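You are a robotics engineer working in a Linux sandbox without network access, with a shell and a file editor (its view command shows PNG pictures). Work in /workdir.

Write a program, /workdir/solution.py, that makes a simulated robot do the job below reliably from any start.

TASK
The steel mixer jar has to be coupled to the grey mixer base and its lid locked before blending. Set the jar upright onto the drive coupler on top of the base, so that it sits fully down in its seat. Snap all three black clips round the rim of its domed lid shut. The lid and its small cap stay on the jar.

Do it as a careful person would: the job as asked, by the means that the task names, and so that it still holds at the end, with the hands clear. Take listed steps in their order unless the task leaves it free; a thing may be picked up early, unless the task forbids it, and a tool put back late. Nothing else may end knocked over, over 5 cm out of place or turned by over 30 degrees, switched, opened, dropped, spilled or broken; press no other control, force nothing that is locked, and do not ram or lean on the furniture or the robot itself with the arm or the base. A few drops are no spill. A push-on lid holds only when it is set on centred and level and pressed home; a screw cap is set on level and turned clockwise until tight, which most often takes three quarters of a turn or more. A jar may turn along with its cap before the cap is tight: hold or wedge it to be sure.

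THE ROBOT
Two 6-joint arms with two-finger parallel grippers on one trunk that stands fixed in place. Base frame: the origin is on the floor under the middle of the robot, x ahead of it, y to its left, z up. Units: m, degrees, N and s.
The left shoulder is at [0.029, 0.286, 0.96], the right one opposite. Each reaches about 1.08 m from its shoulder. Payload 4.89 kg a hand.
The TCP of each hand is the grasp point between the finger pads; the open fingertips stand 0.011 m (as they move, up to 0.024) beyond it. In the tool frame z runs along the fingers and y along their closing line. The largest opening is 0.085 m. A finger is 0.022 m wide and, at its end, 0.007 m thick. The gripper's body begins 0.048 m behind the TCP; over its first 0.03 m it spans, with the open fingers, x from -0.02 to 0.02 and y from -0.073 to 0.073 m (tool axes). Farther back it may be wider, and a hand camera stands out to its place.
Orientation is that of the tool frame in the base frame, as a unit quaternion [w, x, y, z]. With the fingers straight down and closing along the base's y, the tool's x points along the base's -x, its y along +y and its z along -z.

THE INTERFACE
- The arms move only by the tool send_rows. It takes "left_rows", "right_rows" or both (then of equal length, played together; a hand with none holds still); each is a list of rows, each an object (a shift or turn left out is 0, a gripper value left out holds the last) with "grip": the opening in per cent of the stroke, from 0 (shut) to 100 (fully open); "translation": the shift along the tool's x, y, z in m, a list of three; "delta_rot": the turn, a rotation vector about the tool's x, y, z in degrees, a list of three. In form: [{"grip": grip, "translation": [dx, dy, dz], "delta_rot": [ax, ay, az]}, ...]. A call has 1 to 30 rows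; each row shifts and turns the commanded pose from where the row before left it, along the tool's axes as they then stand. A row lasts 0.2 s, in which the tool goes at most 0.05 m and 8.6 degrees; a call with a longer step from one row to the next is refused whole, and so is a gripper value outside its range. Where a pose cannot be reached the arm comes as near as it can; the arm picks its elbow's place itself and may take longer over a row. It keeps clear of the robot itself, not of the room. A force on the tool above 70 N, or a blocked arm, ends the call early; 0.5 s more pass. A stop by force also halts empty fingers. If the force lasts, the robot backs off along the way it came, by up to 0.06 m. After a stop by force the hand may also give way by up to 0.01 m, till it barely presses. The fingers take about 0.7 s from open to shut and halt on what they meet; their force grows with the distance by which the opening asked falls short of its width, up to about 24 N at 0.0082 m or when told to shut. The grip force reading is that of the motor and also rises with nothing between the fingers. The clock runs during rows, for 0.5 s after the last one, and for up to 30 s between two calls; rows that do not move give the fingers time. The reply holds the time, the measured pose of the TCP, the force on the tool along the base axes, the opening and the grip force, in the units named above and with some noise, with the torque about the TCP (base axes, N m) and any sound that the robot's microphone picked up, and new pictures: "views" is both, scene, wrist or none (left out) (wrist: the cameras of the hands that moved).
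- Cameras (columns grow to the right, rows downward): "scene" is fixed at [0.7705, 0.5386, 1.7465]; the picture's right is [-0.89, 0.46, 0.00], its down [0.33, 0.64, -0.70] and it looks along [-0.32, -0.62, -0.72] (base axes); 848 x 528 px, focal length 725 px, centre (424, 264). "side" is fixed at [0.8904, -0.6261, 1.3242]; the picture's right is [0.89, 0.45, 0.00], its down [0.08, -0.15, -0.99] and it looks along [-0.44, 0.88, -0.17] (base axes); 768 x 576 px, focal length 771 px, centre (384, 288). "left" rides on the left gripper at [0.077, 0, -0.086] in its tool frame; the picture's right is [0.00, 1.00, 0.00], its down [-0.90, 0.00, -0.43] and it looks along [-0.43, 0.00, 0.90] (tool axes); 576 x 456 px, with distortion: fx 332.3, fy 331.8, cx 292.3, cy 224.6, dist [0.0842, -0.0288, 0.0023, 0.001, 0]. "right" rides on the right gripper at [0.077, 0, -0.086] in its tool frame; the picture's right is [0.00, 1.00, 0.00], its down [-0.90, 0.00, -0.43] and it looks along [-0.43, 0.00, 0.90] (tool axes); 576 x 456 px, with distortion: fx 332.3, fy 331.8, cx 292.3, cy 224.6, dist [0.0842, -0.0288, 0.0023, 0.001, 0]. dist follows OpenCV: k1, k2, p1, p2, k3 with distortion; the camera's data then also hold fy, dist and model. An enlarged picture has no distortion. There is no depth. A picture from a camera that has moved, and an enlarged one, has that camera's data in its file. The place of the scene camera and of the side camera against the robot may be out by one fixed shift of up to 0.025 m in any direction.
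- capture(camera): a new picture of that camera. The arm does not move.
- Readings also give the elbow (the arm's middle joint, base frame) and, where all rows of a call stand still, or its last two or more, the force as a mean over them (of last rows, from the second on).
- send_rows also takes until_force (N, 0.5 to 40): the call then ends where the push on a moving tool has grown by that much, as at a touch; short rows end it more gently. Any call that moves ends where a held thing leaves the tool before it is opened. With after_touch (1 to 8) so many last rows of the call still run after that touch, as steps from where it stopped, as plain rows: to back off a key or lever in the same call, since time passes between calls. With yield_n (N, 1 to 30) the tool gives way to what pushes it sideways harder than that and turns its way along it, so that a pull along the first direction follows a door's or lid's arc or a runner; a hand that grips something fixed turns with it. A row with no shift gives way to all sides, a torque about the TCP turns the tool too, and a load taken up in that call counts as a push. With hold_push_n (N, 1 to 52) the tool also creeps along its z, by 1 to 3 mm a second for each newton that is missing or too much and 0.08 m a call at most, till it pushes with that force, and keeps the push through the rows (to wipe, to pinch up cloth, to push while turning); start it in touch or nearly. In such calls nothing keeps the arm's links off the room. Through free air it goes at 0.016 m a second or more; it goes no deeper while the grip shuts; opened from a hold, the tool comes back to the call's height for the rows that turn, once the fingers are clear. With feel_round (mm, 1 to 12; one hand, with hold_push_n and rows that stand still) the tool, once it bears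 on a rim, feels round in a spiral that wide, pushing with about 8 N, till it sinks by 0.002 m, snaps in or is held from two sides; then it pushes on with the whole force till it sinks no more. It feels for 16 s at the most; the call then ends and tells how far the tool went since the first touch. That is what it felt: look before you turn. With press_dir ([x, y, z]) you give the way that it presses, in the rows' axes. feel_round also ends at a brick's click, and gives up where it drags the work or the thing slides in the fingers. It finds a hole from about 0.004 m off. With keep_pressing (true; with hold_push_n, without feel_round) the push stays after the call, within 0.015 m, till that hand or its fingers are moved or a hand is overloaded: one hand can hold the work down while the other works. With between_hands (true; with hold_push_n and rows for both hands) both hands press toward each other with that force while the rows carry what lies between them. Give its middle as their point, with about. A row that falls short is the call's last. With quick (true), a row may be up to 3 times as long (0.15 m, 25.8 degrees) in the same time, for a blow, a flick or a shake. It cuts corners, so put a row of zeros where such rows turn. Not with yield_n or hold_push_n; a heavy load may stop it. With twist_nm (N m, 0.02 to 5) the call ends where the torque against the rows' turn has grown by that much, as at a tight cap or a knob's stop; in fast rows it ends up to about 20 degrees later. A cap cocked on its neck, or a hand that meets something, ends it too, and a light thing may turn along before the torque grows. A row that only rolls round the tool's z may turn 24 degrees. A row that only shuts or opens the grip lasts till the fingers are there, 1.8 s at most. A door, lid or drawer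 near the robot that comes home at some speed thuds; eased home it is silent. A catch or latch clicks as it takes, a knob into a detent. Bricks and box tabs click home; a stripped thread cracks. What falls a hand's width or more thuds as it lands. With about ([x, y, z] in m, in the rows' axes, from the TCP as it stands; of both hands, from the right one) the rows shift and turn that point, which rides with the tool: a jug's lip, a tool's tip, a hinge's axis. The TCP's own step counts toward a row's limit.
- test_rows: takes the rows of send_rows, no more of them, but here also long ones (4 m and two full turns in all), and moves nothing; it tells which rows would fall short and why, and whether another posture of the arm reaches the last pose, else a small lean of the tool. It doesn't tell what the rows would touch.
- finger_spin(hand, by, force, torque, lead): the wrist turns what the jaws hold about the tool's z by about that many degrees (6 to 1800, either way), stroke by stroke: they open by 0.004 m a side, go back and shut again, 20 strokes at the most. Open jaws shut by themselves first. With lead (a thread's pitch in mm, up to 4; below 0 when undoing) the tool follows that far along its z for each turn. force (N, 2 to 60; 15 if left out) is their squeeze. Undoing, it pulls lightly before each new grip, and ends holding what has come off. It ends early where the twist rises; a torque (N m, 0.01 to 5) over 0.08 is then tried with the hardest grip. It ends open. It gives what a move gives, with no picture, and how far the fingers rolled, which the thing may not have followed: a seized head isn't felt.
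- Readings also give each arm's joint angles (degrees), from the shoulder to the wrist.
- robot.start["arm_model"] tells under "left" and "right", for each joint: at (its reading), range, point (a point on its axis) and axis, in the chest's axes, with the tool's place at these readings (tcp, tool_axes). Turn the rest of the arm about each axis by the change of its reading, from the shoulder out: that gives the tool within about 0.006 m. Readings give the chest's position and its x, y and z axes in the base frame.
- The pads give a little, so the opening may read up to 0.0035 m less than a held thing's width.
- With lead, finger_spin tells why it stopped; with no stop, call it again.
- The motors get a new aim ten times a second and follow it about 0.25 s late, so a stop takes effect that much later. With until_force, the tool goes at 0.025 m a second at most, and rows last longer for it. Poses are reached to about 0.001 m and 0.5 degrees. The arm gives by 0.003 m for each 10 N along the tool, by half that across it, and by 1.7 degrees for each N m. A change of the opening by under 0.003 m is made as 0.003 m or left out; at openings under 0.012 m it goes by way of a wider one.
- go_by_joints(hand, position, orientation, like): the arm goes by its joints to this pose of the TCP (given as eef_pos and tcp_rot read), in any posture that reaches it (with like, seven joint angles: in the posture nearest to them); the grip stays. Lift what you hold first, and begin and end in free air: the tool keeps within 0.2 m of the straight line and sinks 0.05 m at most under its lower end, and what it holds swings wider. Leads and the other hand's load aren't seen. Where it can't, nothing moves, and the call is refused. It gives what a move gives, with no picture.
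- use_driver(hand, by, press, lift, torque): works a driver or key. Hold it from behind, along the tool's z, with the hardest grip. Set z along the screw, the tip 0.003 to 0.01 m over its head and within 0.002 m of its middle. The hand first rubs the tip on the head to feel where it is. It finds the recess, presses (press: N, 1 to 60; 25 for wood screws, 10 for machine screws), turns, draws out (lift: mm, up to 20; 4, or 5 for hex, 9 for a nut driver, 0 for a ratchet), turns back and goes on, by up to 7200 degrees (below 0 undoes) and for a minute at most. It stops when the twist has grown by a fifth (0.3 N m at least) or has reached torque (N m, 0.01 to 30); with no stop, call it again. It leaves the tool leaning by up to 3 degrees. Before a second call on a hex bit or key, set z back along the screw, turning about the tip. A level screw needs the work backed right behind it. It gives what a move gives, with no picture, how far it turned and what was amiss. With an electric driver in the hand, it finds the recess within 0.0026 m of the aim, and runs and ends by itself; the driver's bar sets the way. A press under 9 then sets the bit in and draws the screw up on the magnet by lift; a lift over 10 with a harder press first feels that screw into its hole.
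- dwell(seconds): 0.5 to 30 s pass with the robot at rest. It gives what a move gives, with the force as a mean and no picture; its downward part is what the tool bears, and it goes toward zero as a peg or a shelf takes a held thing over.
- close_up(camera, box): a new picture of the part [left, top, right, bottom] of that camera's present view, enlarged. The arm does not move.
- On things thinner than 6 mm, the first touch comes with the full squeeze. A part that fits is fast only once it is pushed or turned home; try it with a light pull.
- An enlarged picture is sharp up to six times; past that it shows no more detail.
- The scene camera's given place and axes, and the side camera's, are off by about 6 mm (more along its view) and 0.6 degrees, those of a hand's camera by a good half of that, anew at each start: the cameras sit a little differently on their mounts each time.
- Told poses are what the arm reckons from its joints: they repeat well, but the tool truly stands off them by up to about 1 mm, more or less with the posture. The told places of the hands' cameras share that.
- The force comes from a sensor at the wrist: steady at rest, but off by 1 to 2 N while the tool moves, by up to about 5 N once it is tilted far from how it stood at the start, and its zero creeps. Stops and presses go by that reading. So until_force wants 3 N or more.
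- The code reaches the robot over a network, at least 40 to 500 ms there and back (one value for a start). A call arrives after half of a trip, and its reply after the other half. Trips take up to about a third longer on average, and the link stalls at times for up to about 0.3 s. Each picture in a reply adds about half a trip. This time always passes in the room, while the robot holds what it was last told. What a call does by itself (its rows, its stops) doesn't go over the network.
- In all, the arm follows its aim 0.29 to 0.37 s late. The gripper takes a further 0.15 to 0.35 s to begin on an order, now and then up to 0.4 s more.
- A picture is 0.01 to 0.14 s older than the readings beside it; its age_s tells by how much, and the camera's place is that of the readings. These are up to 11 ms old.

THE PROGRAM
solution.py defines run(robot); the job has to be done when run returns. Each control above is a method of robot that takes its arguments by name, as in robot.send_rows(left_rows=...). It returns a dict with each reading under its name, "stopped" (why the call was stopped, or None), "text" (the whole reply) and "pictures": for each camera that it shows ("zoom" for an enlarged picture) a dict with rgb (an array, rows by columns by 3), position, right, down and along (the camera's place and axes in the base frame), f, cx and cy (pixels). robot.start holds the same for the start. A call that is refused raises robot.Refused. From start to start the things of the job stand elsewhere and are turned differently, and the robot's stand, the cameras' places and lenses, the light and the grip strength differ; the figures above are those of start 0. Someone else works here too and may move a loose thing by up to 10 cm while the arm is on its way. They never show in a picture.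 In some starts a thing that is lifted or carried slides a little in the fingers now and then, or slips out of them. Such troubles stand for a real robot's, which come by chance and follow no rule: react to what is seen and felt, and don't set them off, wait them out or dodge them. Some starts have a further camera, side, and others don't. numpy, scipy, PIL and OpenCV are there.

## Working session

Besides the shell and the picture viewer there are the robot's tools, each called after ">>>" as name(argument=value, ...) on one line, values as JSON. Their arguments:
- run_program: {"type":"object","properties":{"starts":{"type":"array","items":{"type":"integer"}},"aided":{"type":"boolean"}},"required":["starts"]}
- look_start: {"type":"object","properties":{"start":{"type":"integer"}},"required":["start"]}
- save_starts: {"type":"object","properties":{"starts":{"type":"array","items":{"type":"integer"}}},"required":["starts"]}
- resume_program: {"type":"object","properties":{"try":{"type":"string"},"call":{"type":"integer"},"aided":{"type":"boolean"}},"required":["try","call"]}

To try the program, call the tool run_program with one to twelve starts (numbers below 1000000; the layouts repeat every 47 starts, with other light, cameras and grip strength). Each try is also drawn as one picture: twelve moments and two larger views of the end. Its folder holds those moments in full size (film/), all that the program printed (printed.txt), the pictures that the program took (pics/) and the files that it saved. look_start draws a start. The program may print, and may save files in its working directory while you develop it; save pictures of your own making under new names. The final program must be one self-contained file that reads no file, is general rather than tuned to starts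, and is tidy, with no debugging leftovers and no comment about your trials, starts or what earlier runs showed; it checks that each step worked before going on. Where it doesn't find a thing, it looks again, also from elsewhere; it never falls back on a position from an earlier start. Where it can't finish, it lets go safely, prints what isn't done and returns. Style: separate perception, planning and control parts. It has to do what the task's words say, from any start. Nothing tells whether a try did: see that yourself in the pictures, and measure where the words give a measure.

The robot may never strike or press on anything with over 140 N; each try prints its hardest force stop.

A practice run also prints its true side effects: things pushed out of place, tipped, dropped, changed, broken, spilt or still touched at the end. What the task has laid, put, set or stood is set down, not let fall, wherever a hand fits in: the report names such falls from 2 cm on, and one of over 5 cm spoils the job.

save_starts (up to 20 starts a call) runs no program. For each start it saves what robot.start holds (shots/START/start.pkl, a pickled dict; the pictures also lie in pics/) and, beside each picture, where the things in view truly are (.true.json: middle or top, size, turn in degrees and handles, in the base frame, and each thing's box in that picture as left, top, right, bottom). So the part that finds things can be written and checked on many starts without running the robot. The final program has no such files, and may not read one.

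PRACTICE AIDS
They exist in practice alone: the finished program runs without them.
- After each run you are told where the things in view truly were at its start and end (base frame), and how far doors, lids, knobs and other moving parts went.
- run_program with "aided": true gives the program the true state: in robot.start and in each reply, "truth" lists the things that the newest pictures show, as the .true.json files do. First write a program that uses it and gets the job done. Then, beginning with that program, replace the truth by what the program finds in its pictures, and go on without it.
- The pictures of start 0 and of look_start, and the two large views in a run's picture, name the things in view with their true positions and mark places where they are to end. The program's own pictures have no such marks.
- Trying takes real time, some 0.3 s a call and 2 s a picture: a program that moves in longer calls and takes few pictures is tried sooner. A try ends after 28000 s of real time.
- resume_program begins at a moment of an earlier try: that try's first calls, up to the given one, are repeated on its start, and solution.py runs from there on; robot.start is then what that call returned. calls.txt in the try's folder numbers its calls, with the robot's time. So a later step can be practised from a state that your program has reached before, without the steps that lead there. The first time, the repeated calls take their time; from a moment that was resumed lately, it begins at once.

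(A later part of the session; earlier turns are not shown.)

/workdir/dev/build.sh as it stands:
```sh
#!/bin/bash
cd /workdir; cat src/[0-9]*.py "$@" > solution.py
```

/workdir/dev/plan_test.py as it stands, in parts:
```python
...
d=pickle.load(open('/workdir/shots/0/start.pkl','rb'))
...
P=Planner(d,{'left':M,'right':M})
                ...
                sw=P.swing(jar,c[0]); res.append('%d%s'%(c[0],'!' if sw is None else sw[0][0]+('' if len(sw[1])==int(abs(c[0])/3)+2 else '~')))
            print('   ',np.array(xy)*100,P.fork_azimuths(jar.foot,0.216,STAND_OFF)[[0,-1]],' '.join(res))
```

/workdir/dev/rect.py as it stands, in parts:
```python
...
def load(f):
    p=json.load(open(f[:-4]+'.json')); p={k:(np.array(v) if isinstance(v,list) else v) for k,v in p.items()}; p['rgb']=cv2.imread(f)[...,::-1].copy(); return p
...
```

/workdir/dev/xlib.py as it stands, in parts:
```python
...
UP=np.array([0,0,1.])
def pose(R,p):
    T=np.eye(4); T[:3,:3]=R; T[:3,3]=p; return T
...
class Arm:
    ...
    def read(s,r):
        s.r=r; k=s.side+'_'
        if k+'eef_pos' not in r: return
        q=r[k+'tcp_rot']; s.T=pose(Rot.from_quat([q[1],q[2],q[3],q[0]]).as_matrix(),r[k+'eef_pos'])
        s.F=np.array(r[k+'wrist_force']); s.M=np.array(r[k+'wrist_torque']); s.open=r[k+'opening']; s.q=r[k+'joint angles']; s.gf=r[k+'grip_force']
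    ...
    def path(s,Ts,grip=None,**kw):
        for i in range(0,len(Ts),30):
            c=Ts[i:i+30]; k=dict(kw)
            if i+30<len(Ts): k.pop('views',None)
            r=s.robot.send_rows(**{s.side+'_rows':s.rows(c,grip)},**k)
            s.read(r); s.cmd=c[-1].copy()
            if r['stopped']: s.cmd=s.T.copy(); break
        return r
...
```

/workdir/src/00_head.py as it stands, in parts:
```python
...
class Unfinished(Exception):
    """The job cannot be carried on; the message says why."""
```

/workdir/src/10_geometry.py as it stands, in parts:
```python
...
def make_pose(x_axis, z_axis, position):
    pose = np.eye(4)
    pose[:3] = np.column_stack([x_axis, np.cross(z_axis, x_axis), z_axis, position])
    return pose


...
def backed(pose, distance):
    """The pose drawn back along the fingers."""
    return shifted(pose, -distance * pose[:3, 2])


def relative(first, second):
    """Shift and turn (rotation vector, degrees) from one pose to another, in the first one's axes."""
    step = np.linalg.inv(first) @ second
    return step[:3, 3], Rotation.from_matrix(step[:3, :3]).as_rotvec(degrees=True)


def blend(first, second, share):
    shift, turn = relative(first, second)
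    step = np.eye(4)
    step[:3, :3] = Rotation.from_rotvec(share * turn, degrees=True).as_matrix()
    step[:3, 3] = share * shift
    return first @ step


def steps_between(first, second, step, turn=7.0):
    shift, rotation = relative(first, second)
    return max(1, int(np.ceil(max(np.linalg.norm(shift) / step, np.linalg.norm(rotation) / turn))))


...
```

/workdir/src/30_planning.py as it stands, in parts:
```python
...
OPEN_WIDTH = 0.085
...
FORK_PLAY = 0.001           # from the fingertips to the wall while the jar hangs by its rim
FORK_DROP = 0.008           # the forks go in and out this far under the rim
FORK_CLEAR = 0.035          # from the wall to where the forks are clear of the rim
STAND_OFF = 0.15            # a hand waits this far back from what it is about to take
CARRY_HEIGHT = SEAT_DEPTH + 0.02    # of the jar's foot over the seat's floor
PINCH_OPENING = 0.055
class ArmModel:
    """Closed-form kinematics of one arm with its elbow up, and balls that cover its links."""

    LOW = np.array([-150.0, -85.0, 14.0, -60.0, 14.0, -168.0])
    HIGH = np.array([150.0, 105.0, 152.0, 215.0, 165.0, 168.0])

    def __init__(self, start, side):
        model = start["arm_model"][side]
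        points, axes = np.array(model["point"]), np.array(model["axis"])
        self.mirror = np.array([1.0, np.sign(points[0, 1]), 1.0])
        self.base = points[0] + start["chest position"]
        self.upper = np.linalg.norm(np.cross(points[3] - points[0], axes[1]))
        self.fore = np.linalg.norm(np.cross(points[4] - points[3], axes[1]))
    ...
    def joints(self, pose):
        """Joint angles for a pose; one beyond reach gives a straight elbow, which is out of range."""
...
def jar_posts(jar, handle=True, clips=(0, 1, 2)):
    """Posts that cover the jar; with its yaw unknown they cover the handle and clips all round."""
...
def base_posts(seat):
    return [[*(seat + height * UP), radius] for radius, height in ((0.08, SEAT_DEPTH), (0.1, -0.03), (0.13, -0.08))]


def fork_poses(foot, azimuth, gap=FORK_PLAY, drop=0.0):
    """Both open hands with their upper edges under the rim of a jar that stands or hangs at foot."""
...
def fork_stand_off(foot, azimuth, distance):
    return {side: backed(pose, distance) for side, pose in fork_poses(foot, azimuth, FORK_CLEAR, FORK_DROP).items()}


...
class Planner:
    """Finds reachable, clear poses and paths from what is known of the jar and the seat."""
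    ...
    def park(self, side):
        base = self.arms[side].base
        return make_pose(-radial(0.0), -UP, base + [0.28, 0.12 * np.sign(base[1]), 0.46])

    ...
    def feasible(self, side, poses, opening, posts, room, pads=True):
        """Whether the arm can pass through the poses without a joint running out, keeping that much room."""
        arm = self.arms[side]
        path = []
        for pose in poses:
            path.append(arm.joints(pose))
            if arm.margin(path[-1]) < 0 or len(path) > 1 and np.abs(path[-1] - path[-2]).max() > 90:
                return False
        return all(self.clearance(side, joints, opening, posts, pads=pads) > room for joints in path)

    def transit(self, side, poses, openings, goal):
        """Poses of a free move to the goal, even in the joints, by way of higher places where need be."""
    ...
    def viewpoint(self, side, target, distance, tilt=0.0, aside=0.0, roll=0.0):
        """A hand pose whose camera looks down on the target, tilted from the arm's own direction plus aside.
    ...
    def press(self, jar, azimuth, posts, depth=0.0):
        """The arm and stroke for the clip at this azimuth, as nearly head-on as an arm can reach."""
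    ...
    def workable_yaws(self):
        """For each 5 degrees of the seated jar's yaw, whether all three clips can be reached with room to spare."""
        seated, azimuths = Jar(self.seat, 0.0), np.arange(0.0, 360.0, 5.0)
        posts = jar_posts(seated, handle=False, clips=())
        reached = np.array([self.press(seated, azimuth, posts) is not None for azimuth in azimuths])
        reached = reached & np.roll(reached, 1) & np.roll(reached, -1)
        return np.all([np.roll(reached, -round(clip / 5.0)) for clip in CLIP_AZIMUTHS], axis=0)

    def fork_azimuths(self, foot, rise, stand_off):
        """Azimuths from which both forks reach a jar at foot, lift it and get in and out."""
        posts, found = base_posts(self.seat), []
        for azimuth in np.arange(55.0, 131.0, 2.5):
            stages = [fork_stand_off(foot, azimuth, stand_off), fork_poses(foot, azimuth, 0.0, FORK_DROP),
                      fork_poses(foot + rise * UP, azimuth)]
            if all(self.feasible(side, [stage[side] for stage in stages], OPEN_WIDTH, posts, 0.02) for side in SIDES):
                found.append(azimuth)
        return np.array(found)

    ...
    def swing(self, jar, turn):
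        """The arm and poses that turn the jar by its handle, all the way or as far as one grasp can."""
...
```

```bash
cd /workdir/dev && cat > plan_dbg2.py <<'E'
from plan_test import *
print(np.array(d['arm_model']['right']['range']).T); a=P.arms['right']; print(a.base,[round(v,3) for v in (a.upper,a.fore,a.offset,a.wrist,a.hand)])
for seat,xy in (([0.7,0.1,1.08],[0.45,0.0]),([0.7,0.1,1.08],[0.36,0.1])):
    P.seat=np.array(seat); foot=np.array([*xy,0.9]); print(seat,xy)
    for az in (65,85,105):
        st=[fork_stand_off(foot,az,STAND_OFF),fork_stand_off(foot,az,0.07),fork_poses(foot,az,0,FORK_DROP),fork_poses(foot+0.216*UP,az),fork_poses(P.seat,az)]
        for x in st: print(az,*[P.arms[s].joints(x[s]) for s in SIDES])
E
python3 plan_dbg2.py
```

```text
[[-170.  -95.    0.    2.  -66. -170. -175.]
 [ 170.  112.    0.  164.  273.  170.  175.]]
[ 0.1 -0.4  1. ] [np.float64(0.425), np.float64(0.392), np.float64(0.134), np.float64(0.1), np.float64(0.242)]
[0.7, 0.1, 1.08] [0.45, 0.0]
65 [-13.5  18.7  84.8  46.5  43.4  25.2] [-72.5 -71.7 134.8   6.6  42.6  26. ]
65 [-7.2 15.6 94.1 56.8 38.4 30.7] [-13.4 -40.9 160.1 161.6  30.5 136.6]
65 [  2.3  13.  103.2  72.6  31.2  41.9] [ 11.1   1.4 149.  211.1  50.  160.2]
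65 [ 2.2  7.9 75.8 39.8 31.3 41.7] [ 11.  -25.3 126.5 161.9  49.9 160.1]
65 [-6.  57.7  0.   5.8 37.4 31.9] [ 16.5  16.2  94.3 173.2  54.7 163.4]
85 [-23.9  -3.4 111.2  57.7  35.8  34.1] [-36.1 -32.  131.7  58.   30.1  44.1]
85 [-14.4  -4.1 118.6  75.1  29.   46.7] [-19.3 -27.6 141.8 103.7  22.4  78.7]
85 [ -0.7  -0.1 126.  112.   22.7  75. ] [  0.6  -1.1 143.2 175.7  26.8 126.7]
85 [ -0.9 -10.2  99.9  75.5  22.7  74.6] [  0.4 -21.6 119.6 131.4  26.7 126.4]
85 [-9.2 24.5 61.9 55.1 26.  55.9] [ 10.1  20.9  85.4 152.7  32.9 141.3]
105 [-36.1 -32.  131.7  58.   30.1  44.2] [-24.   -3.4 111.2  57.6  35.8  34.1]
105 [-19.3 -27.6 141.8 103.8  22.4  78.7] [-14.4  -4.1 118.6  75.   29.   46.7]
105 [  0.6  -1.1 143.1 175.7  26.8 126.8] [ -0.8  -0.1 126.  111.9  22.7  74.9]
105 [  0.5 -21.6 119.6 131.5  26.7 126.5] [ -0.9 -10.2  99.9  75.5  22.7  74.6]
105 [-10.    9.2  92.7 114.1  22.5 103.1] [  7.9  28.1  65.9 101.2  22.2  97.7]
[0.7, 0.1, 1.08] [0.36, 0.1]
65 [-27.    8.9  96.3  42.4  55.2  16.3] [  5.5 -69.9 160.4 148.6  45.2 156.3]
65 [-21.    4.4 106.4  50.1  49.9  19.9] [ 30.1 -17.9 157.4 205.5  67.  170.1]
65 [-10.9  -0.5 116.4  60.5  41.3  27.4] [ 39.1   6.9 144.1 218.2  75.3 173.9]
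65 [-11.   -5.2  87.2  26.5  41.4  27.3] [ 39.1 -19.2 123.7 171.7  75.2 173.9]
65 [-6.  57.7  0.   5.8 37.4 31.9] [ 16.5  16.2  94.3 173.2  54.7 163.4]
85 [-44.2 -10.9 115.9  43.1  52.7  17.9] [-23.1 -55.  142.6  68.5  23.4  69.3]
85 [-35.  -14.9 124.   51.3  44.8  24. ] [  2.  -25.8 154.2 164.3  27.5 129.2]
85 [-19.2 -17.6 132.1  69.1  32.2  39.9] [ 22.4   5.3 143.5 205.1  42.6 153.9]
85 [-19.3 -21.7 101.1  33.9  32.4  39.6] [ 22.2 -19.3 122.4 159.4  42.4 153.8]
85 [-9.2 24.5 61.9 55.1 26.  55.9] [ 10.1  20.9  85.4 152.7  32.9 141.3]
105 [-73.2 -37.3 130.3  28.4  60.8  13.1] [-13.6 -18.6 125.4  68.4  28.5  48. ]
105 [-56.8 -42.  136.8  36.   46.3  22.7] [ -0.9 -14.7 133.5 104.7  22.7  74.7]
105 [-26.6 -42.1 146.8  78.3  24.7  61.3] [ 15.4   3.2 135.3 162.6  24.2 116.1]
105 [-26.9 -41.  113.2  45.2  24.9  60.7] [ 15.2 -14.3 112.6 122.   24.2 115.7]
105 [-10.    9.2  92.7 114.1  22.5 103.1] [  7.9  28.1  65.9 101.2  22.2  97.7]
```

```bash
cd /workdir && python3 - <<'E'
import re
s=open('src/30_planning.py').read()
s=s.replace("np.abs(path[-1] - path[-2]).max() > 90:","abs(path[-1][5] - path[-2][5]) > 180:")
s=s.replace("HIGH = np.array([150.0, 105.0, 152.0, 215.0, 165.0, 168.0])","HIGH = np.array([150.0, 105.0, 155.0, 215.0, 165.0, 168.0])")
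s=s.replace("""            stages = [fork_stand_off(foot, azimuth, stand_off), fork_poses(foot, azimuth, 0.0, FORK_DROP),
                      fork_poses(foot + rise * UP, azimuth)]
""","""            stages = [fork_stand_off(foot, azimuth, share * stand_off) for share in (1.0, 0.65, 0.3)]
            stages += [fork_poses(foot, azimuth, 0.0, FORK_DROP), fork_poses(foot + rise * UP, azimuth)]
""")
open('src/30_planning.py','w').write(s)
E
cd dev && sed -i 's/P.fork_azimuths(jar.foot,0.216,STAND_OFF)\[\[0,-1\]\]/P.fork_azimuths(jar.foot,0.216,STAND_OFF)[::max(1,len(P.fork_azimuths(jar.foot,0.216,STAND_OFF))-1)]/' plan_test.py && python3 plan_test.py; python3 - <<'E'
import pickle,numpy as np
for n in range(0,30,3):
    d=pickle.load(open(f'/workdir/shots/{n}/start.pkl','rb')); print(n,d['chest position'],np.array(d['chest axes']).ravel(),d['left_joint angles'],d['right_joint angles'])
E
```

```text
6.938893903907228e-17 [-49.3 -12.6  55.5  42.9  90.  -49.3]
1.5265566588595902e-16 [-49.3 -12.6  55.5  42.9  90.  -49.3]
[0.8, 0.2, 1.08] workable [5, 10, 15, 20, 25, 30, 35, 125, 130, 135, 140, 145, 150, 155, 245, 250, 255, 260, 265, 270, 275] 3.3745946884155273
   puts [ 87.5 102.5]
    [46. 20.] [ 75.  122.5] 0 0 0 0 -35l 50l 30l 0 0 0 -35r -55r -75r -95r 75l 55l 35l 0
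    [ 47. -25.] [ 62.5 112.5] 0 0 0 -25r -45r 40l 20l 0 0 0 -35r -55r -75r -95r 75r 55r 35r 0
    [55.  0.] [ 72.5 130. ] 0 0 0 0 -35l 50l 30l 0 0 0 -35l -55l -75r -95r 75r~ 55r~ 35r~ 0
    [63. 10.] [105.  127.5] 25! 0 0 0 -35! -55! -75! -95l~ -115l~ 0 -155l~ 165r~ 145r~ 125! 105! 85! 65! 45!
[0.8, 0.1, 1.08] workable [0, 5, 10, 15, 20, 25, 30, 35, 40, 45, 120, 125, 130, 135, 140, 145, 150, 155, 160, 165, 240, 245, 250, 255, 260, 265, 270, 275, 280, 285] 3.1394691467285156
   puts [ 85.  107.5]
    [46. 20.] [ 75.  122.5] 0 0 0 0 -35l 50l 30l 0 0 0 -25r -45r -65r -85r 70l 50l 30l 0
    [ 47. -25.] [ 62.5 112.5] 0 0 0 -25r -45r 40l 20l 0 0 0 -25r -45r -65r -85r 70r 50r 30r 0
    [55.  0.] [ 67.5 130. ] 0 0 0 0 -25l -45l 25l 0 0 0 -25l -45l -65r -85r 70r~ 50r~ 30r~ 0
    [63.  0.] [105. 130.] 0 0 0 0 -25! -45! -65! -85l~ -105l~ 0 -145l~ 150r~ 130r~ 110r~ 90r~ 70! 50! 30!
[0.7, 0.1, 1.08] workable [0, 5, 10, 15, 20, 25, 30, 35, 40, 45, 50, 55, 60, 110, 115, 120, 125, 130, 135, 140, 145, 150, 155, 160, 165, 170, 175, 180, 230, 235, 240, 245, 250, 255, 260, 265, 270, 275, 280, 285, 290, 295, 300, 350, 355] 2.6177759170532227
   puts [ 72.5 120. ]
    [36. 20.] [ 80. 105.] 0 0 0 -30l -50l 55l 35l 0 0 0 0 -20r -40r -60r 45l 25l 0 0
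    [ 37. -25.] [ 82.5 105. ] 0 0 0 -30r -50r 60l 40l 20l 0 0 0 -20! -40! -60r 50r 30r 0 0
    [45.  0.] [ 80. 110.] 0 0 0 -25l~ -45l~ 55l 35r 0 0 0 0 0 -35l -55r 45r 25r 0 0
    [53.  0.] [105.  127.5] 0 0 0 0 -30! -50! 60l 40r 20r 0 0 0 -20r -40r -60r 50r~ 30! 0
[0.7, 0.2, 1.08] workable [0, 5, 10, 15, 20, 25, 30, 35, 40, 45, 50, 55, 115, 120, 125, 130, 135, 140, 145, 150, 155, 160, 165, 170, 175, 235, 240, 245, 250, 255, 260, 265, 270, 275, 280, 285, 290, 295, 355] 2.7622811794281006
   puts [ 75.  117.5]
    [36. 20.] [ 80. 105.] 0 0 0 -30l -50l 55l 35l 0 0 0 0 -35r -55r -75r 65l 45l 25l 0
    [ 37. -25.] [ 82.5 105. ] 0 0 0 -30r -50r 60l 40l 20l 0 0 0 -35! -55! -75r 65r 45r 25r 0
    [45.  0.] [ 80. 110.] 0 0 0 -25l -45l 55l 35r 0 0 0 0 -35l -55l -75r 65r 45r 25r 0
    [53. 10.] [105.  122.5] 0 0 0 0 -35! -55! 60l 40r 20r 0 0 -35r -55r -75r 80r~ 60! 40! 20!
0 [-0.0002, 0.0001, 0.9599] [ 1.e+00 -2.e-04  0.e+00  2.e-04  1.e+00  0.e+00  0.e+00  0.e+00  1.e+00] [12.9, -18.6, 0.0, 76.1, 57.5, 90.0, 13.0] [27.5, -3.6, 0.0, 66.6, 63.1, 90.0, 27.5]
3 [-0.0001, -0.0, 0.9602] [1. 0. 0. 0. 1. 0. 0. 0. 1.] [-12.9, -25.3, 0.0, 81.2, 56.1, 90.0, -12.9] [0.7, -15.7, 0.0, 76.0, 60.2, 89.9, 0.8]
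6 [-0.0001, 0.0002, 0.9599] [1. 0. 0. 0. 1. 0. 0. 0. 1.] [28.6, -2.5, 0.0, 66.1, 63.6, 90.0, 28.5] [-3.1, -9.1, 0.0, 79.5, 70.4, 90.0, -3.0]
9 [0.0001, 0.0001, 0.9599] [1. 0. 0. 0. 1. 0. 0. 0. 1.] [17.6, -12.9, 0.0, 70.0, 57.0, 89.9, 17.6] [25.6, -7.4, 0.0, 74.3, 66.9, 89.8, 25.6]
12 [-0.0002, 0.0, 0.9599] [1. 0. 0. 0. 1. 0. 0. 0. 1.] [18.3, -12.3, 0.0, 69.5, 57.3, 90.0, 18.3] [29.9, -0.6, 0.0, 63.8, 63.1, 90.1, 29.8]
15 [0.0001, -0.0001, 0.96] [ 1.e+00 -2.e-04  0.e+00  2.e-04  1.e+00  0.e+00  0.e+00  0.e+00  1.e+00] [32.3, -0.4, 0.0, 71.5, 71.1, 90.0, 32.3] [2.0, -16.5, 0.0, 80.4, 63.9, 90.0, 2.0]
18 [-0.0, 0.0, 0.96] [ 1.e+00 -2.e-04  0.e+00  2.e-04  1.e+00  0.e+00  0.e+00  0.e+00  1.e+00] [-26.5, -22.8, 0.0, 83.3, 60.5, 90.0, -26.5] [33.6, 2.2, 0.0, 65.5, 67.8, 90.0, 33.6]
21 [-0.0001, 0.0, 0.96] [ 1.e+00 -2.e-04  0.e+00  2.e-04  1.e+00  0.e+00  0.e+00  0.e+00  1.e+00] [33.5, 1.1, 0.0, 70.0, 71.1, 90.0, 33.5] [-14.2, -22.5, 0.0, 72.2, 49.7, 90.0, -14.1]
24 [-0.0001, -0.0001, 0.96] [1. 0. 0. 0. 1. 0. 0. 0. 1.] [14.3, -18.8, 0.0, 79.8, 61.1, 90.0, 14.3] [21.9, -11.2, 0.0, 76.0, 64.9, 89.9, 21.9]
27 [0.0, -0.0, 0.9601] [ 1.e+00 -2.e-04  0.e+00  2.e-04  1.e+00  0.e+00  0.e+00  0.e+00  1.e+00] [9.5, -11.2, 0.0, 81.1, 69.9, 89.9, 9.4] [20.6, -10.8, 0.0, 70.8, 60.1, 90.0, 20.7]
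```

```bash
cd /workdir && cat runs/006_start14/printed.txt | cut -c1-260 | head -70
```

```text
x0.1500 z1.2500 left t 3.8 p [0.5282 0.2678 1.2462] err [-0.0407 -0.1257  0.2263] rot [-0.11 -0.02 -0.03] F [ 0.7 -1.2  0.8] M [ 0.19  0.04 -0.07] open 0.0851 0.0 q [-23.8, -3.9, 0.0, 88.4, 51.5, 36.6, 51.2] stop None {}
                  right t 3.8 p [ 0.4823 -0.0538  1.2461] err [-0.7041  0.1493  0.1263] rot [-0.01 -0.14 -0.08] F [ 1.5 -1.3  1.9] M [-0.18  0.22  0.25] open 0.0851 0.1 q [5.2, -13.4, 0.0, 112.5, 133.4, 37.4, 130.5] stop None {}
x0.1000 z1.0450 left t 5.9 p [0.5295 0.2171 1.0407] err [-0.4856 -0.8562 -0.2737] rot [-0.22  0.09  0.  ] F [ 0.7 -0.5  1.4] M [ 0.22  0.03 -0.07] open 0.0851 0.1 q [-17.6, 0.8, 0.0, 116.7, 91.8, 33.5, 60.3] stop None {}
                  right t 5.9 p [ 0.4984 -0.0064  1.0412] err [-0.0549 -0.0035  0.2263] rot [-0.07 -0.11 -0.3 ] F [ 0.9 -2.   1.6] M [-0.08  0.15  0.23] open 0.0851 0.0 q [11.7, 8.4, 0.0, 127.8, 176.9, 41.3, 138.6] stop None {}
x0.0620 z1.0450 left t 7.6 p [0.5313 0.1798 1.041 ] err [-0.0118 -0.1794  0.0263] rot [-0.22 -0.13  0.  ] F [ 0.8 -0.6  0.5] M [ 0.12  0.06 -0.1 ] open 0.0851 0.0 q [-12.9, 1.2, 0.0, 117.9, 100.7, 31.9, 68.7] stop None {}
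                  right t 7.6 p [0.5103 0.0299 1.0409] err [ 0.1024  0.1563 -0.0737] rot [-0.04 -0.23 -0.21] F [ 0.9 -2.1  1.2] M [-0.04  0.15  0.22] open 0.0851 0.1 q [16.2, 12.9, 0.0, 122.9, 179.8, 44.3, 143.3] stop None {}
x0.0560 z1.0450 left t 8.9 p [0.5314 0.1737 1.041 ] err [-0.1212 -0.283   0.0263] rot [-0.15  0.02  0.04] F [0.9 0.1 0.5] M [ 0.07  0.07 -0.09] open 0.0851 0.0 q [-12.2, 1.4, 0.0, 118.1, 102.2, 31.6, 70.0] stop None {}
                  right t 8.9 p [0.5117 0.0351 1.041 ] err [-0.3517 -0.35    0.0263] rot [-0.11 -0.07 -0.22] F [ 1.8 -2.6  1.9] M [-0.09  0.22  0.35] open 0.0851 0.1 q [16.7, 13.5, 0.0, 122.3, 180.3, 44.7, 143.9] stop None {}
x0.0540 z1.0450 left t 10.0 p [0.5314 0.172  1.0411] err [-0.191   0.0158  0.1263] rot [-0.15  0.02  0.04] F [ 0.5 -0.9  0.4] M [ 0.13  0.03 -0.05] open 0.0851 0.1 q [-11.9, 1.4, 0.0, 118.2, 102.7, 31.5, 70.5] stop None {}
                  right t 10.0 p [0.5128 0.0368 1.0408] err [ 0.1303 -0.5521 -0.1737] rot [ 0.07 -0.13 -0.22] F [ 1.7 -1.8  1. ] M [-0.04  0.18  0.3 ] open 0.0851 0.0 q [16.9, 13.8, 0.0, 122.0, 180.3, 44.8, 144.1] stop None {}
x0.0520 z1.0450 left t 11.1 p [0.5315 0.1713 1.0411] err [-0.1608  1.3146  0.1263] rot [-0.15  0.02  0.04] F [0.4 1.9 0.2] M [ 0.11  0.08 -0.13] open 0.0851 0.4 q [-11.8, 1.4, 0.0, 118.2, 102.8, 31.5, 70.6] stop None {}
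                  right t 11.1 p [0.5132 0.0378 1.0411] err [-0.0877 -1.4542  0.1263] rot [-0.41 -0.08 -0.02] F [ 1.1 -5.5  0.4] M [0.06 0.17 0.21] open 0.0851 0.5 q [17.1, 13.9, 0.0, 121.9, 180.7, 45.1, 144.5] stop None {}
     steel mixer jar [0.52, 0.111, 0.986] 151.0 0 [0.9, 1.071]
     domed lid [0.534, 0.103, 1.111] 151.0 0 [1.062, 1.16]
    clips [95.0, 95.0, 95.0]
x0.0520 z1.0500 left t 12.6 p [0.5322 0.1716 1.0448] err [ 0.5392  1.6146 -1.1737] rot [-0.15 -0.2   0.05] F [ 0.8  4.8 -4. ] M [ 0.14  0.05 -0.13] open 0.0857 0.1 q [-11.8, 1.1, 0.0, 117.8, 102.3, 31.7, 70.8] stop None {}
                  right t 12.6 p [0.5133 0.0374 1.0443] err [ 0.0123 -1.8542 -1.6737] rot [-0.19 -0.31  0.18] F [ 1.9 -7.7 -3.5] M [0.05 0.26 0.2 ] open 0.0851 0.2 q [17.1, 13.4, 0.0, 121.6, 179.7, 45.3, 144.6] stop None {}
x0.0520 z1.0530 left t 13.7 p [0.5317 0.172  1.0481] err [ 0.0392  2.0146 -0.8737] rot [-0.07 -0.2  -0.09] F [ 2.3  5.9 -3.8] M [ 0.17  0.12 -0.01] open 0.0857 0.1 q [-11.9, 0.8, 0.0, 117.6, 101.9, 31.6, 71.0] stop None {}
                  right t 13.7 p [0.5136 0.0377 1.0477] err [ 0.3123 -1.5542 -1.2737] rot [-0.11 -0.29  0.05] F [ 0.1 -8.7 -3.9] M [-0.01  0.21  0.25] open 0.0857 1.0 q [17.0, 13.0, 0.0, 121.4, 179.0, 45.1, 144.3] stop None {}
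x0.0520 z1.0560 left t 14.8 p [0.5323 0.1716 1.0507] err [ 0.6392  1.6146 -1.2737] rot [-0.07 -0.2  -0.09] F [ 1.2  5.1 -4. ] M [ 0.18  0.07 -0.01] open 0.0857 0.8 q [-11.8, 0.7, 0.0, 117.3, 101.4, 31.6, 71.0] stop None {}
                  right t 14.8 p [0.5136 0.0372 1.0497] err [ 0.3123 -2.0542 -2.2737] rot [-0.15 -0.34  0.1 ] F [ 0.  -7.5 -3.4] M [-0.11  0.18  0.12] open 0.0857 0.4 q [17.0, 12.8, 0.0, 121.3, 178.6, 45.1, 144.3] stop None {}
x0.0520 z1.0590 left t 15.8 p [0.5317 0.1717 1.0534] err [ 0.0392  1.7146 -1.5737] rot [ 0.01 -0.2  -0.24] F [ 1.9  5.7 -3.9] M [0.18 0.08 0.06] open 0.0857 0.3 q [-11.9, 0.4, 0.0, 117.1, 100.9, 31.7, 70.9] stop None {}
                  right t 15.8 p [0.5134 0.0374 1.053 ] err [ 0.1123 -1.8542 -1.9737] rot [-0.15 -0.34  0.1 ] F [-1.  -7.6 -3.3] M [-0.15  0.15  0.1 ] open 0.0857 0.9 q [17.0, 12.4, 0.0, 121.1, 178.1, 45.1, 144.4] stop None {}
x0.0520 z1.0650 left t 17.1 p [0.5319 0.172  1.0597] err [ 0.2392  2.0146 -1.2737] rot [ 0.01 -0.2  -0.24] F [ 1.1  5.6 -4.1] M [0.19 0.04 0.  ] open 0.0857 0.1 q [-11.9, 0.0, 0.0, 116.6, 100.1, 31.6, 71.1] stop None {}
                  right t 17.1 p [0.5138 0.0376 1.0598] err [ 0.5123 -1.6542 -1.1737] rot [-0.07 -0.33 -0.03] F [-0.4 -8.3 -3.7] M [-0.02  0.14  0.05] open 0.0857 1.1 q [17.0, 11.7, 0.0, 120.6, 176.9, 45.0, 144.2] stop None {}
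x0.0520 z1.1000 left t 19.2 p [0.532  0.1716 1.0949] err [ 0.3392  1.6146 -1.0737] rot [-0.03 -0.16 -0.17] F [ 2.3  6.1 -4.1] M [ 0.16  0.11 -0.03] open 0.0857 0.9 q [-11.8, -2.1, 0.0, 112.9, 94.4, 31.7, 71.1] stop None {}
                  right t 19.2 p [0.5135 0.037  1.0941] err [ 0.2123 -2.2542 -1.8737] rot [-0.17 -0.48  0.09] F [-0.5 -8.4 -3.8] M [-0.07  0.16  0.13] open 0.0857 1.0 q [17.0, 8.2, 0.0, 118.4, 171.2, 45.1, 144.3] stop None {}
     steel mixer jar [0.522, 0.11, 1.033] 151.0 1 [0.946, 1.121]
     domed lid [0.534, 0.103, 1.159] 151.0 1 [1.108, 1.21]
    clips [95.0, 95.0, 95.0]
x0.0520 z1.2850 left t 23.8 p [0.5323 0.1715 1.2796] err [ 0.6392  1.5146 -1.3737] rot [-0.06 -0.27 -0.28] F [ 3.3  7.5 -3.5] M [0.2  0.2  0.06] open 0.0857 0.0 q [-11.8, -5.1, 0.0, 88.3, 66.7, 31.7, 71.2] stop None {}
                  right t 23.8 p [0.5136 0.0368 1.2792] err [ 0.3123 -2.4542 -1.7737] rot [-0.17 -0.48  0.09] F [-0.4 -9.8 -3.8] M [-0.11  0.17  0.24] open 0.0857 0.5 q [17.0, -1.8, 0.0, 99.5, 142.2, 45.2, 144.3] stop None {}
     steel mixer jar [0.523, 0.11, 1.218] 151.0 1 [1.13, 1.305]
     domed lid [0.534, 0.103, 1.344] 151.0 1 [1.293, 1.394]
    clips [95.0, 95.0, 95.0]
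x0.0520 z1.2850 left t 27.8 p [0.7979 0.1679 1.2792] err [ 0.2392  0.9146 -1.7737] rot [-0.14 -0.27 -0.13] F [ 1.6  6.  -3.2] M [ 0.28  0.1  -0.08] open 0.0857 0.4 q [-7.2, 35.2, 0.0, 38.5, 64.7, 30.7, 79.7] stop None {}
                  right t 27.8 p [0.7791 0.0333 1.2791] err [-0.1877 -2.9542 -1.8737] rot [-0.09 -0.42  0.14] F [-1.1 -8.5 -1.7] M [-0.29  0.18  0.09] open 0.0857 0.5 q [10.3, 31.1, 0.0, 56.7, 126.9, 40.6, 136.9] stop None {}
     steel mixer jar [0.789, 0.106, 1.215] 151.0 2 [1.126, 1.305]
     domed lid [0.799, 0.1, 1.341] 151.0 2 [1.289, 1.394]
    clips [95.0, 95.0, 95.0]
x0.0520 z1.2550 left t 31.8 p [0.7985 0.1684 1.2492] err [ 0.8392  1.4146 -1.7737] rot [-0.14 -0.13 -0.14] F [ 0.4  4.8 -3.5] M [ 0.29  0.03 -0.01] open 0.0857 0.7 q [-7.2, 33.8, 0.0, 45.4, 70.1, 30.6, 79.7] stop None {}
                  right t 31.8 p [0.7793 0.0333 1.2495] err [ 0.0123 -2.9542 -1.4737] rot [-0.19 -0.31  0.18] F [ 1.8 -7.7 -2.8] M [-0.11  0.31  0.23] open 0.0857 0.2 q [10.3, 31.1, 0.0, 61.2, 131.5, 40.7, 137.2] stop None {}
     steel mixer jar [0.789, 0.107, 1.186] 151.0 1 [1.097, 1.274]
     domed lid [0.8, 0.1, 1.311] 151.0 1 [1.26, 1.363]
    clips [95.0, 95.0, 95.0]
x0.0520 z1.2490 left t 33.5 p [0.7981 0.1684 1.2439] err [ 0.4392  1.4146 -1.0737] rot [-0.04 -0.09  0.01] F [ 1.8  5.6 -1.5] M [ 0.17  0.11 -0.13] open 0.0857 0.2 q [-7.2, 33.5, 0.0, 46.7, 71.2, 30.5, 79.7] stop None {}
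                  right t 33.5 p [0.779  0.0333 1.245 ] err [-0.2877 -2.9542  0.0263] rot [-0.17 -0.26 -0.17] F [ 0.4 -7.6  0.4] M [-0.12  0.2   0.21] open 0.0857 1.1 q [10.3, 31.1, 0.0, 62.0, 132.6, 40.6, 137.1] stop None {}
     steel mixer jar [0.789, 0.106, 1.18] 151.0 2 [1.092, 1.269]
     domed lid [0.799, 0.1, 1.306] 151.0 2 [1.255, 1.358]
    clips [95.0, 95.0, 95.0]
x0.0520 z1.2450 left t 35.0 p [0.7976 0.1687 1.2427] err [-0.0608  1.7146  1.7263] rot [-0.08  0.09  0.08] F [-1.3  5.2  3.2] M [ 0.1   0.07 -0.17] open 0.0857 0.4 q [-7.3, 33.5, 0.0, 46.9, 71.1, 30.3, 79.1] stop None {}
                  right t 35.0 p [0.7783 0.0338 1.2422] err [-0.9877 -2.4542  1.2263] rot [-0.33 -0.06 -0.16] F [ 1.  -6.5  3.1] M [-0.01  0.1   0.12] open 0.0857 0.6 q [10.3, 31.1, 0.0, 62.5, 133.5, 40.6, 137.3] stop None {}
     steel mixer jar [0.788, 0.106, 1.18] 151.0 2 [1.091, 1.269]
     domed lid [0.798, 0.101, 1.306] 151.0 2 [1.254, 1.358]
    clips [95.0, 95.0, 95.0]
x0.0520 z1.2420 left t 36.5 p [0.7978 0.1684 1.2392] err [0.1392 1.4146 1.2263] rot [-0.3   0.09  0.14] F [-0.1  7.2  4. ] M [ 0.05  0.   -0.18] open 0.0857 0.0 q [-7.3, 33.6, 0.0, 47.2, 71.1, 30.4, 78.8] stop None {}
                  right t 36.5 p [0.7784 0.0343 1.2399] err [-0.8877 -1.9542  1.9263] rot [-0.25 -0.05 -0.3 ] F [-0.3 -6.8  3.9] M [-0.12  0.1   0.06] open 0.0857 0.6 q [10.3, 31.2, 0.0, 62.8, 133.7, 40.5, 137.2] stop None {}
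     steel mixer jar [0.788, 0.106, 1.18] 151.0 2 [1.09, 1.27]
     domed lid [0.798, 0.101, 1.306] 151.0 2 [1.254, 1.359]
    clips [95.0, 95.0, 95.0]
x0.0520 z1.2390 left t 38.0 p [0.7972 0.1683 1.2364] err [-0.4608  1.3146  1.4263] rot [-0.3   0.09  0.14] F [0.3 4.8 3.5] M [ 0.14  0.14 -0.28] open 0.0857 0.1 q [-7.3, 33.4, 0.0, 47.9, 71.6, 30.4, 78.8] stop None {}
                  right t 38.0 p [0.778  0.0349 1.2365] err [-1.2877 -1.3542  1.5263] rot [-0.17  0.01 -0.25] F [-0.1 -5.2  3. ] M [-0.04  0.05  0.07] open 0.0851 0.3 q [10.4, 31.2, 0.0, 63.2, 134.0, 40.5, 137.1] stop None {}
     steel mixer jar [0.788, 0.106, 1.18] 151.0 3 [1.09, 1.27]
     domed lid [0.797, 0.101, 1.306] 151.0 3 [1.253, 1.359]
    clips [95.0, 95.0, 95.0]
x0.0520 z1.2360 left t 39.5 p [0.7971 0.1679 1.2327] err [-0.5608  0.9146  0.7263] rot [-0.08  0.09  0.08] F [-0.2  4.   2.7] M [ 0.16  0.12 -0.28] open 0.0857 0.4 q [-7.2, 33.2, 0.0, 48.8, 72.6, 30.3, 79.1] stop None {}
                  right t 39.5 p [0.7786 0.0354 1.232 ] err [-0.6877 -0.8542  0.0263] rot [-0.03 -0.02 -0.17] F [ 1.1 -4.2  2.2] M [-0.13  0.24  0.42] open 0.0851 0.5 q [10.4, 31.4, 0.0, 63.5, 134.4, 40.4, 137.0] stop None {}
     steel mixer jar [0.788, 0.106, 1.18] 151.0 3 [1.09, 1.27]
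     domed lid [0.797, 0.102, 1.306] 151.0 3 [1.253, 1.359]
    clips [95.0, 95.0, 95.0]
```

```bash
cd /workdir && python3 - <<'E'
s=open('src/30_planning.py').read()
s=s.replace("for radius, height in ((0.08, SEAT_DEPTH), (0.1, -0.03), (0.13, -0.08))]","for radius, height in ((0.075, SEAT_DEPTH), (0.09, -0.03), (0.115, -0.08))]")
open('src/30_planning.py','w').write(s)
E
cat > src/20_perception.py <<'E'


# ---------------------------------------------------------------------------
# Perception
# ---------------------------------------------------------------------------

def camera_pose(picture):
    return make_pose(np.array(picture["right"]), np.array(picture["along"]), np.array(picture["position"]))


class View:
    """A picture, and where points of the room lie in it."""

    def __init__(self, picture, pose):
        self.picture = picture
        self.pose = pose
        self.place = pose[:3, 3]
        self.grey = np.asarray(picture["rgb"], np.float32).mean(axis=2)

    def project(self, points):
        x, y, z = np.moveaxis((points - self.place) @ self.pose[:3, :3], -1, 0)
        x, y = x / np.maximum(z, 1e-3), y / np.maximum(z, 1e-3)
        k1, k2, p1, p2, k3 = self.picture.get("dist", np.zeros(5))
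        square = np.minimum(x * x + y * y, 2.0)
        gain = 1 + k1 * square + k2 * square ** 2 + k3 * square ** 3
        x, y = (x * gain + 2 * p1 * x * y + p2 * (square + 2 * x * x),
                y * gain + 2 * p2 * x * y + p1 * (square + 2 * y * y))
        return np.stack([self.picture["f"] * x + self.picture["cx"],
                         self.picture.get("fy", self.picture["f"]) * y + self.picture["cy"]], axis=-1)

    def sample(self, points):
        """Brightness at a grid of points; NaN outside the picture."""
        pixels = (self.project(points) - 0.5).astype(np.float32)
        return cv2.remap(self.grey, pixels, None, cv2.INTER_LINEAR, borderValue=np.nan)


class Eyes:
    """Takes pictures, and allows for how a hand's camera has been found to sit on its mount."""

    def __init__(self, robot, hand_poses):
        self.robot = robot
        self.first = robot.start["pictures"]
        self.mounts = {side: np.linalg.inv(hand_poses[side]) @ camera_pose(self.first[side]) for side in SIDES}
        self.errors = {camera: np.eye(4) for camera in self.first}

    def view(self, camera, picture):
        return View(picture, camera_pose(picture) @ self.errors[camera])

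    def look(self, camera):
        return self.view(camera, self.robot.capture(camera=camera)["pictures"][camera])

    def zoom(self, side, hand_pose, target, radius):
        """An enlarged picture that covers so much around the target."""
        whole = View(self.first[side], hand_pose @ self.mounts[side])
        size = np.array(whole.grey.shape[::-1])
        half = np.minimum(whole.picture["f"] * radius / np.linalg.norm(target - whole.place) * size / size[1], size / 2)
        middle = np.clip(whole.project(target), half, size - half)
        box = [int(round(edge)) for edge in (*(middle - half), *(middle + half))]
        return self.view(side, self.robot.close_up(camera=side, box=box)["pictures"]["zoom"])
E
cat > src/40_control.py <<'E'


# ---------------------------------------------------------------------------
# Control
# ---------------------------------------------------------------------------

ROWS_PER_CALL = 30


class Hands:
    """Moves the hands through poses and keeps their latest readings.

    A stage maps each hand that takes part to its pose.
    """

    def __init__(self, robot):
        self.robot = robot
        self.pose, self.opening = {}, {}
        self.sounds = []
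        self.note(robot.start)
        self.aim = dict(self.pose)

    def note(self, reply):
        for side in SIDES:
            if f"{side}_eef_pos" in reply:
                turn = Rotation.from_quat(np.roll(reply[f"{side}_tcp_rot"], -1)).as_matrix()
                self.pose[side] = make_pose(turn[:, 0], turn[:, 2], reply[f"{side}_eef_pos"])
                self.opening[side] = reply[f"{side}_opening"]
        if reply.get("heard"):
            self.sounds.append(str(reply["heard"]))
        return reply

    def follow(self, stages, step=0.04, **options):
        """Pass through the stages in rows of at most step; returns whether nothing stopped the hands."""
        sides = list(stages[0])
        path = [{side: self.aim[side] for side in sides}]
        for stage in stages:
            last = path[-1]
            count = max(steps_between(last[side], stage[side], step) for side in sides)
            path += [{side: blend(last[side], stage[side], (i + 1) / count) for side in sides} for i in range(count)]
        for first in range(0, len(path) - 1, ROWS_PER_CALL):
            part = path[first:first + ROWS_PER_CALL + 1]
            rows = {f"{side}_rows": [{"translation": shift.tolist(), "delta_rot": turn.tolist()}
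                                     for shift, turn in (relative(a[side], b[side]) for a, b in zip(part, part[1:]))]
                    for side in sides}
            if self.note(self.robot.send_rows(**rows, **options))["stopped"]:
                self.aim.update({side: self.pose[side] for side in sides})
                return False
            self.aim.update(part[-1])
        return True

    def reach(self, stages, step=0.04, **options):
        """Follow stages that end in free air, and make good what is missing; returns whether the hands got there."""
        for _ in range(3):
            if not self.follow(stages, step, **options):
                return False
            stages = stages[-1:]
            missed = [side for side, goal in stages[0].items() if steps_between(self.pose[side], goal, 0.0015, 0.7) > 1]
            if not missed:
                return True
            self.aim.update({side: self.pose[side] for side in missed})
        return False

    def grip(self, side, opening):
        """Ask for an opening; returns the one that the fingers stop at."""
        self.note(self.robot.send_rows(**{f"{side}_rows": [{"grip": 100.0 * opening / OPEN_WIDTH}]}))
        return self.opening[side]

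    def forces(self):
        """The force on each hand at rest."""
        reply = self.note(self.robot.dwell(seconds=0.6))
        return {side: np.array(reply.get(f"{side}_mean force", reply[f"{side}_wrist_force"])) for side in SIDES}
E
cat > dev/x5.py <<'E'


import pickle
np.set_printoptions(precision=4, suppress=True, linewidth=170)
def thing(r,name): return [t for t in r.get('truth',[]) if t['name']==name]
class X:
    def __init__(s,robot):
        s.robot=robot; s.h=Hands(robot); s.e=Eyes(robot,s.h.pose); s.p=Planner(robot.start,s.e.mounts); s.rec=[]
        s.truth()
        s.p.seat=np.array(thing(robot.start,'mixer jar seat')[0]['top'])
    def truth(s,r=None,tag=''):
        r=r or s.robot.capture(camera='scene')
        l=thing(r,'domed lid')
        if l:
            l=l[0]; s.p.jar=Jar(np.array(l['centre'])-0.211*UP,l['yaw']); s.tilt=l['tilt']
            if tag: print('   T',tag,s.p.jar.foot,l['yaw'],'tilt',l['tilt'],[t['now'] for t in thing(r,'lid clip')])
        return r
    def keep(s,tag,v):
        s.rec.append(dict(tag=tag,picture=v.picture,truth=s.last.get('truth'),seat=s.p.seat,hands=dict(s.h.pose),opening=dict(s.h.opening)))
        s.truth(s.last)
    def look(s,cam,tag): s.keep(tag+':'+cam,s.e.look(cam))
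    def zoom(s,side,target,r,tag): s.keep(tag+':'+side,s.e.zoom(side,s.h.pose[side],target,r))
    def travel(s,side,goal):
        path=s.p.transit(side,s.h.pose,s.h.opening,goal)
        if path is None: print('NO PATH',side,goal); raise Unfinished('path')
        ok=s.h.reach([{side:p} for p in path])
        if not ok: print('NOT REACHED',side,relative(s.h.pose[side],goal))
    def err(s,tag):
        print('   ',tag,*[(side,(s.h.pose[side][:3,3]-s.h.aim[side][:3,3]).round(4)*1000,relative(s.h.aim[side],s.h.pose[side])[1].round(2)) for side in SIDES])
    def top(s,tag):
        t=s.p.jar.foot+RIM_TOP*UP
        s.travel('left',s.p.viewpoint('left',t,0.30)); s.zoom('left',t,0.13,tag); s.truth(s.last,tag)
class Spy:
    def __init__(s,robot): s.r=robot; s.start=robot.start; s.x=None
    def __getattr__(s,k):
        f=getattr(s.r,k)
        def g(**kw):
            r=f(**kw)
            if s.x: s.x.last=r
            if r.get('stopped') or r.get('heard'): print('      !',k,r.get('time_s'),r.get('stopped'),r.get('heard'))
            return r
        return g
def run(robot):
    spy=Spy(robot); x=X(spy); spy.x=x
    try: job(x)
    finally: pickle.dump(x.rec,open('rec.pkl','wb'))
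def job(x):
    h,p=x.h,x.p
    for side in SIDES: x.travel(side,p.park(side))
    for cam in ('left','right','scene'): x.look(cam,'survey')
    for tilt,aside,roll in ((20,0,0),(35,-60,-90),(20,0,-170),(35,60,90)):
        x.travel('left',p.viewpoint('left',p.seat,0.28,tilt,aside,roll)); x.zoom('left',p.seat,0.08,'seat')
    workable=p.workable_yaws()
    for attempt in range(5):
        x.top('jar')
        jar=p.jar
        turn,carry=p.carry(jar,workable); print('plan',turn,carry)
        if turn:
            side,poses=p.swing(jar,turn)
            if side=='right': x.travel('left',p.park('left'))
            h.grip(side,PINCH_OPENING)
            moved=False
            x.travel(side,backed(poses[0],STAND_OFF))
            for d in (STAND_OFF,0.06):
                h.reach([{side:backed(poses[0],d)}],until_force=4); x.look(side,'pinch%d'%(d*1000))
                moved=np.linalg.norm(p.jar.foot-jar.foot)>0.005
                if moved: print('MOVED',d,p.jar.foot-jar.foot); break
            if not moved:
                h.reach([{side:poses[0]}],until_force=4); print('pinch',h.grip(side,0),h.forces()[side])
                h.follow([{side:q} for q in poses]); print('turned',h.forces()[side])
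                h.grip(side,PINCH_OPENING)
            h.follow([{side:backed(h.aim[side],STAND_OFF-(0 if not moved else d))}])
            h.grip(side,OPEN_WIDTH)
            if side=='right': x.travel('right',p.park('right'))
            continue
        st=fork_stand_off(jar.foot,carry.take,STAND_OFF)
        for side in SIDES: x.travel(side,st[side])
        moved=False
        for d in (STAND_OFF,0.07,0.0):
            h.reach([fork_stand_off(jar.foot,carry.take,d)],until_force=4)
            for side in SIDES: x.look(side,'fork%d'%(d*1000))
            moved=np.linalg.norm(p.jar.foot-jar.foot)>0.005
            if moved: print('MOVED',d,p.jar.foot-jar.foot); break
        if moved:
            h.follow([st]); x.travel('right',p.park('right')); continue
        break
    h.follow([fork_poses(jar.foot,carry.take,FORK_PLAY,FORK_DROP)],0.01,until_force=4); x.err('in')
    f0=h.forces(); print({k:v for k,v in x.last.items() if 'force' in k or 'torque' in k})
    def load(tag):
        f=h.forces(); print('   load',tag,*[(f[s]-f0[s]).round(1) for s in SIDES])
    for z in (-0.004,-0.002,0,0.002,0.004,0.012):
        h.follow([fork_poses(jar.foot+z*UP,carry.take)],0.004); load(z)
    x.err('up'); x.truth(None,'up')
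    high=p.seat+CARRY_HEIGHT*UP
    h.follow([fork_poses(np.append(jar.foot[:2],high[2]),carry.take)],0.02); load('high')
    h.follow([fork_poses(jar.foot*[1-t,1-t,0]+high*[t,t,1],carry.take+t*(carry.put-carry.take)) for t in np.linspace(0,1,11)[1:]],0.02); load('over'); x.err('over'); x.truth(None,'over')
    for z in (0.02,0.014,0.011,0.008,0.005,0.002,-0.001,-0.004,-0.008):
        h.follow([fork_poses(p.seat+z*UP,carry.put)],0.004); load(z)
    x.truth(None,'down')
    h.follow([fork_poses(p.seat,carry.put,FORK_CLEAR,FORK_DROP),fork_stand_off(p.seat,carry.put,0.01)],0.01)
    x.truth(None,'out')
    x.travel('right',p.park('right'))
    x.top('seated')
    jar=p.jar
    for i in range(3):
        side,stroke=p.press(jar,jar.yaw+CLIP_AZIMUTHS[i],jar_posts(jar,clips=[k for k in range(3) if k>i]))
        other=SIDES[1-SIDES.index(side)]
        if steps_between(h.pose[other],p.park(other),0.01)>1: x.travel(other,p.park(other))
        h.grip(side,0); x.travel(side,stroke[0]); x.look(side,'before%d'%i)
        f0=h.forces()
        h.follow([{side:q} for q in stroke[:-2]],0.005); load('press %d %s'%(i,side)); x.truth(None,'pressed')
        h.follow([{side:q} for q in stroke[-2:]],0.01); x.look(side,'after%d'%i)
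    x.travel('right',p.park('right')); h.grip('left',OPEN_WIDTH)
    x.top('done')
    x.travel('left',p.park('left')); print('time',x.last['time_s'])
E
bash dev/build.sh dev/x5.py && python3 -c "import solution"
```

```text
(no output)
```

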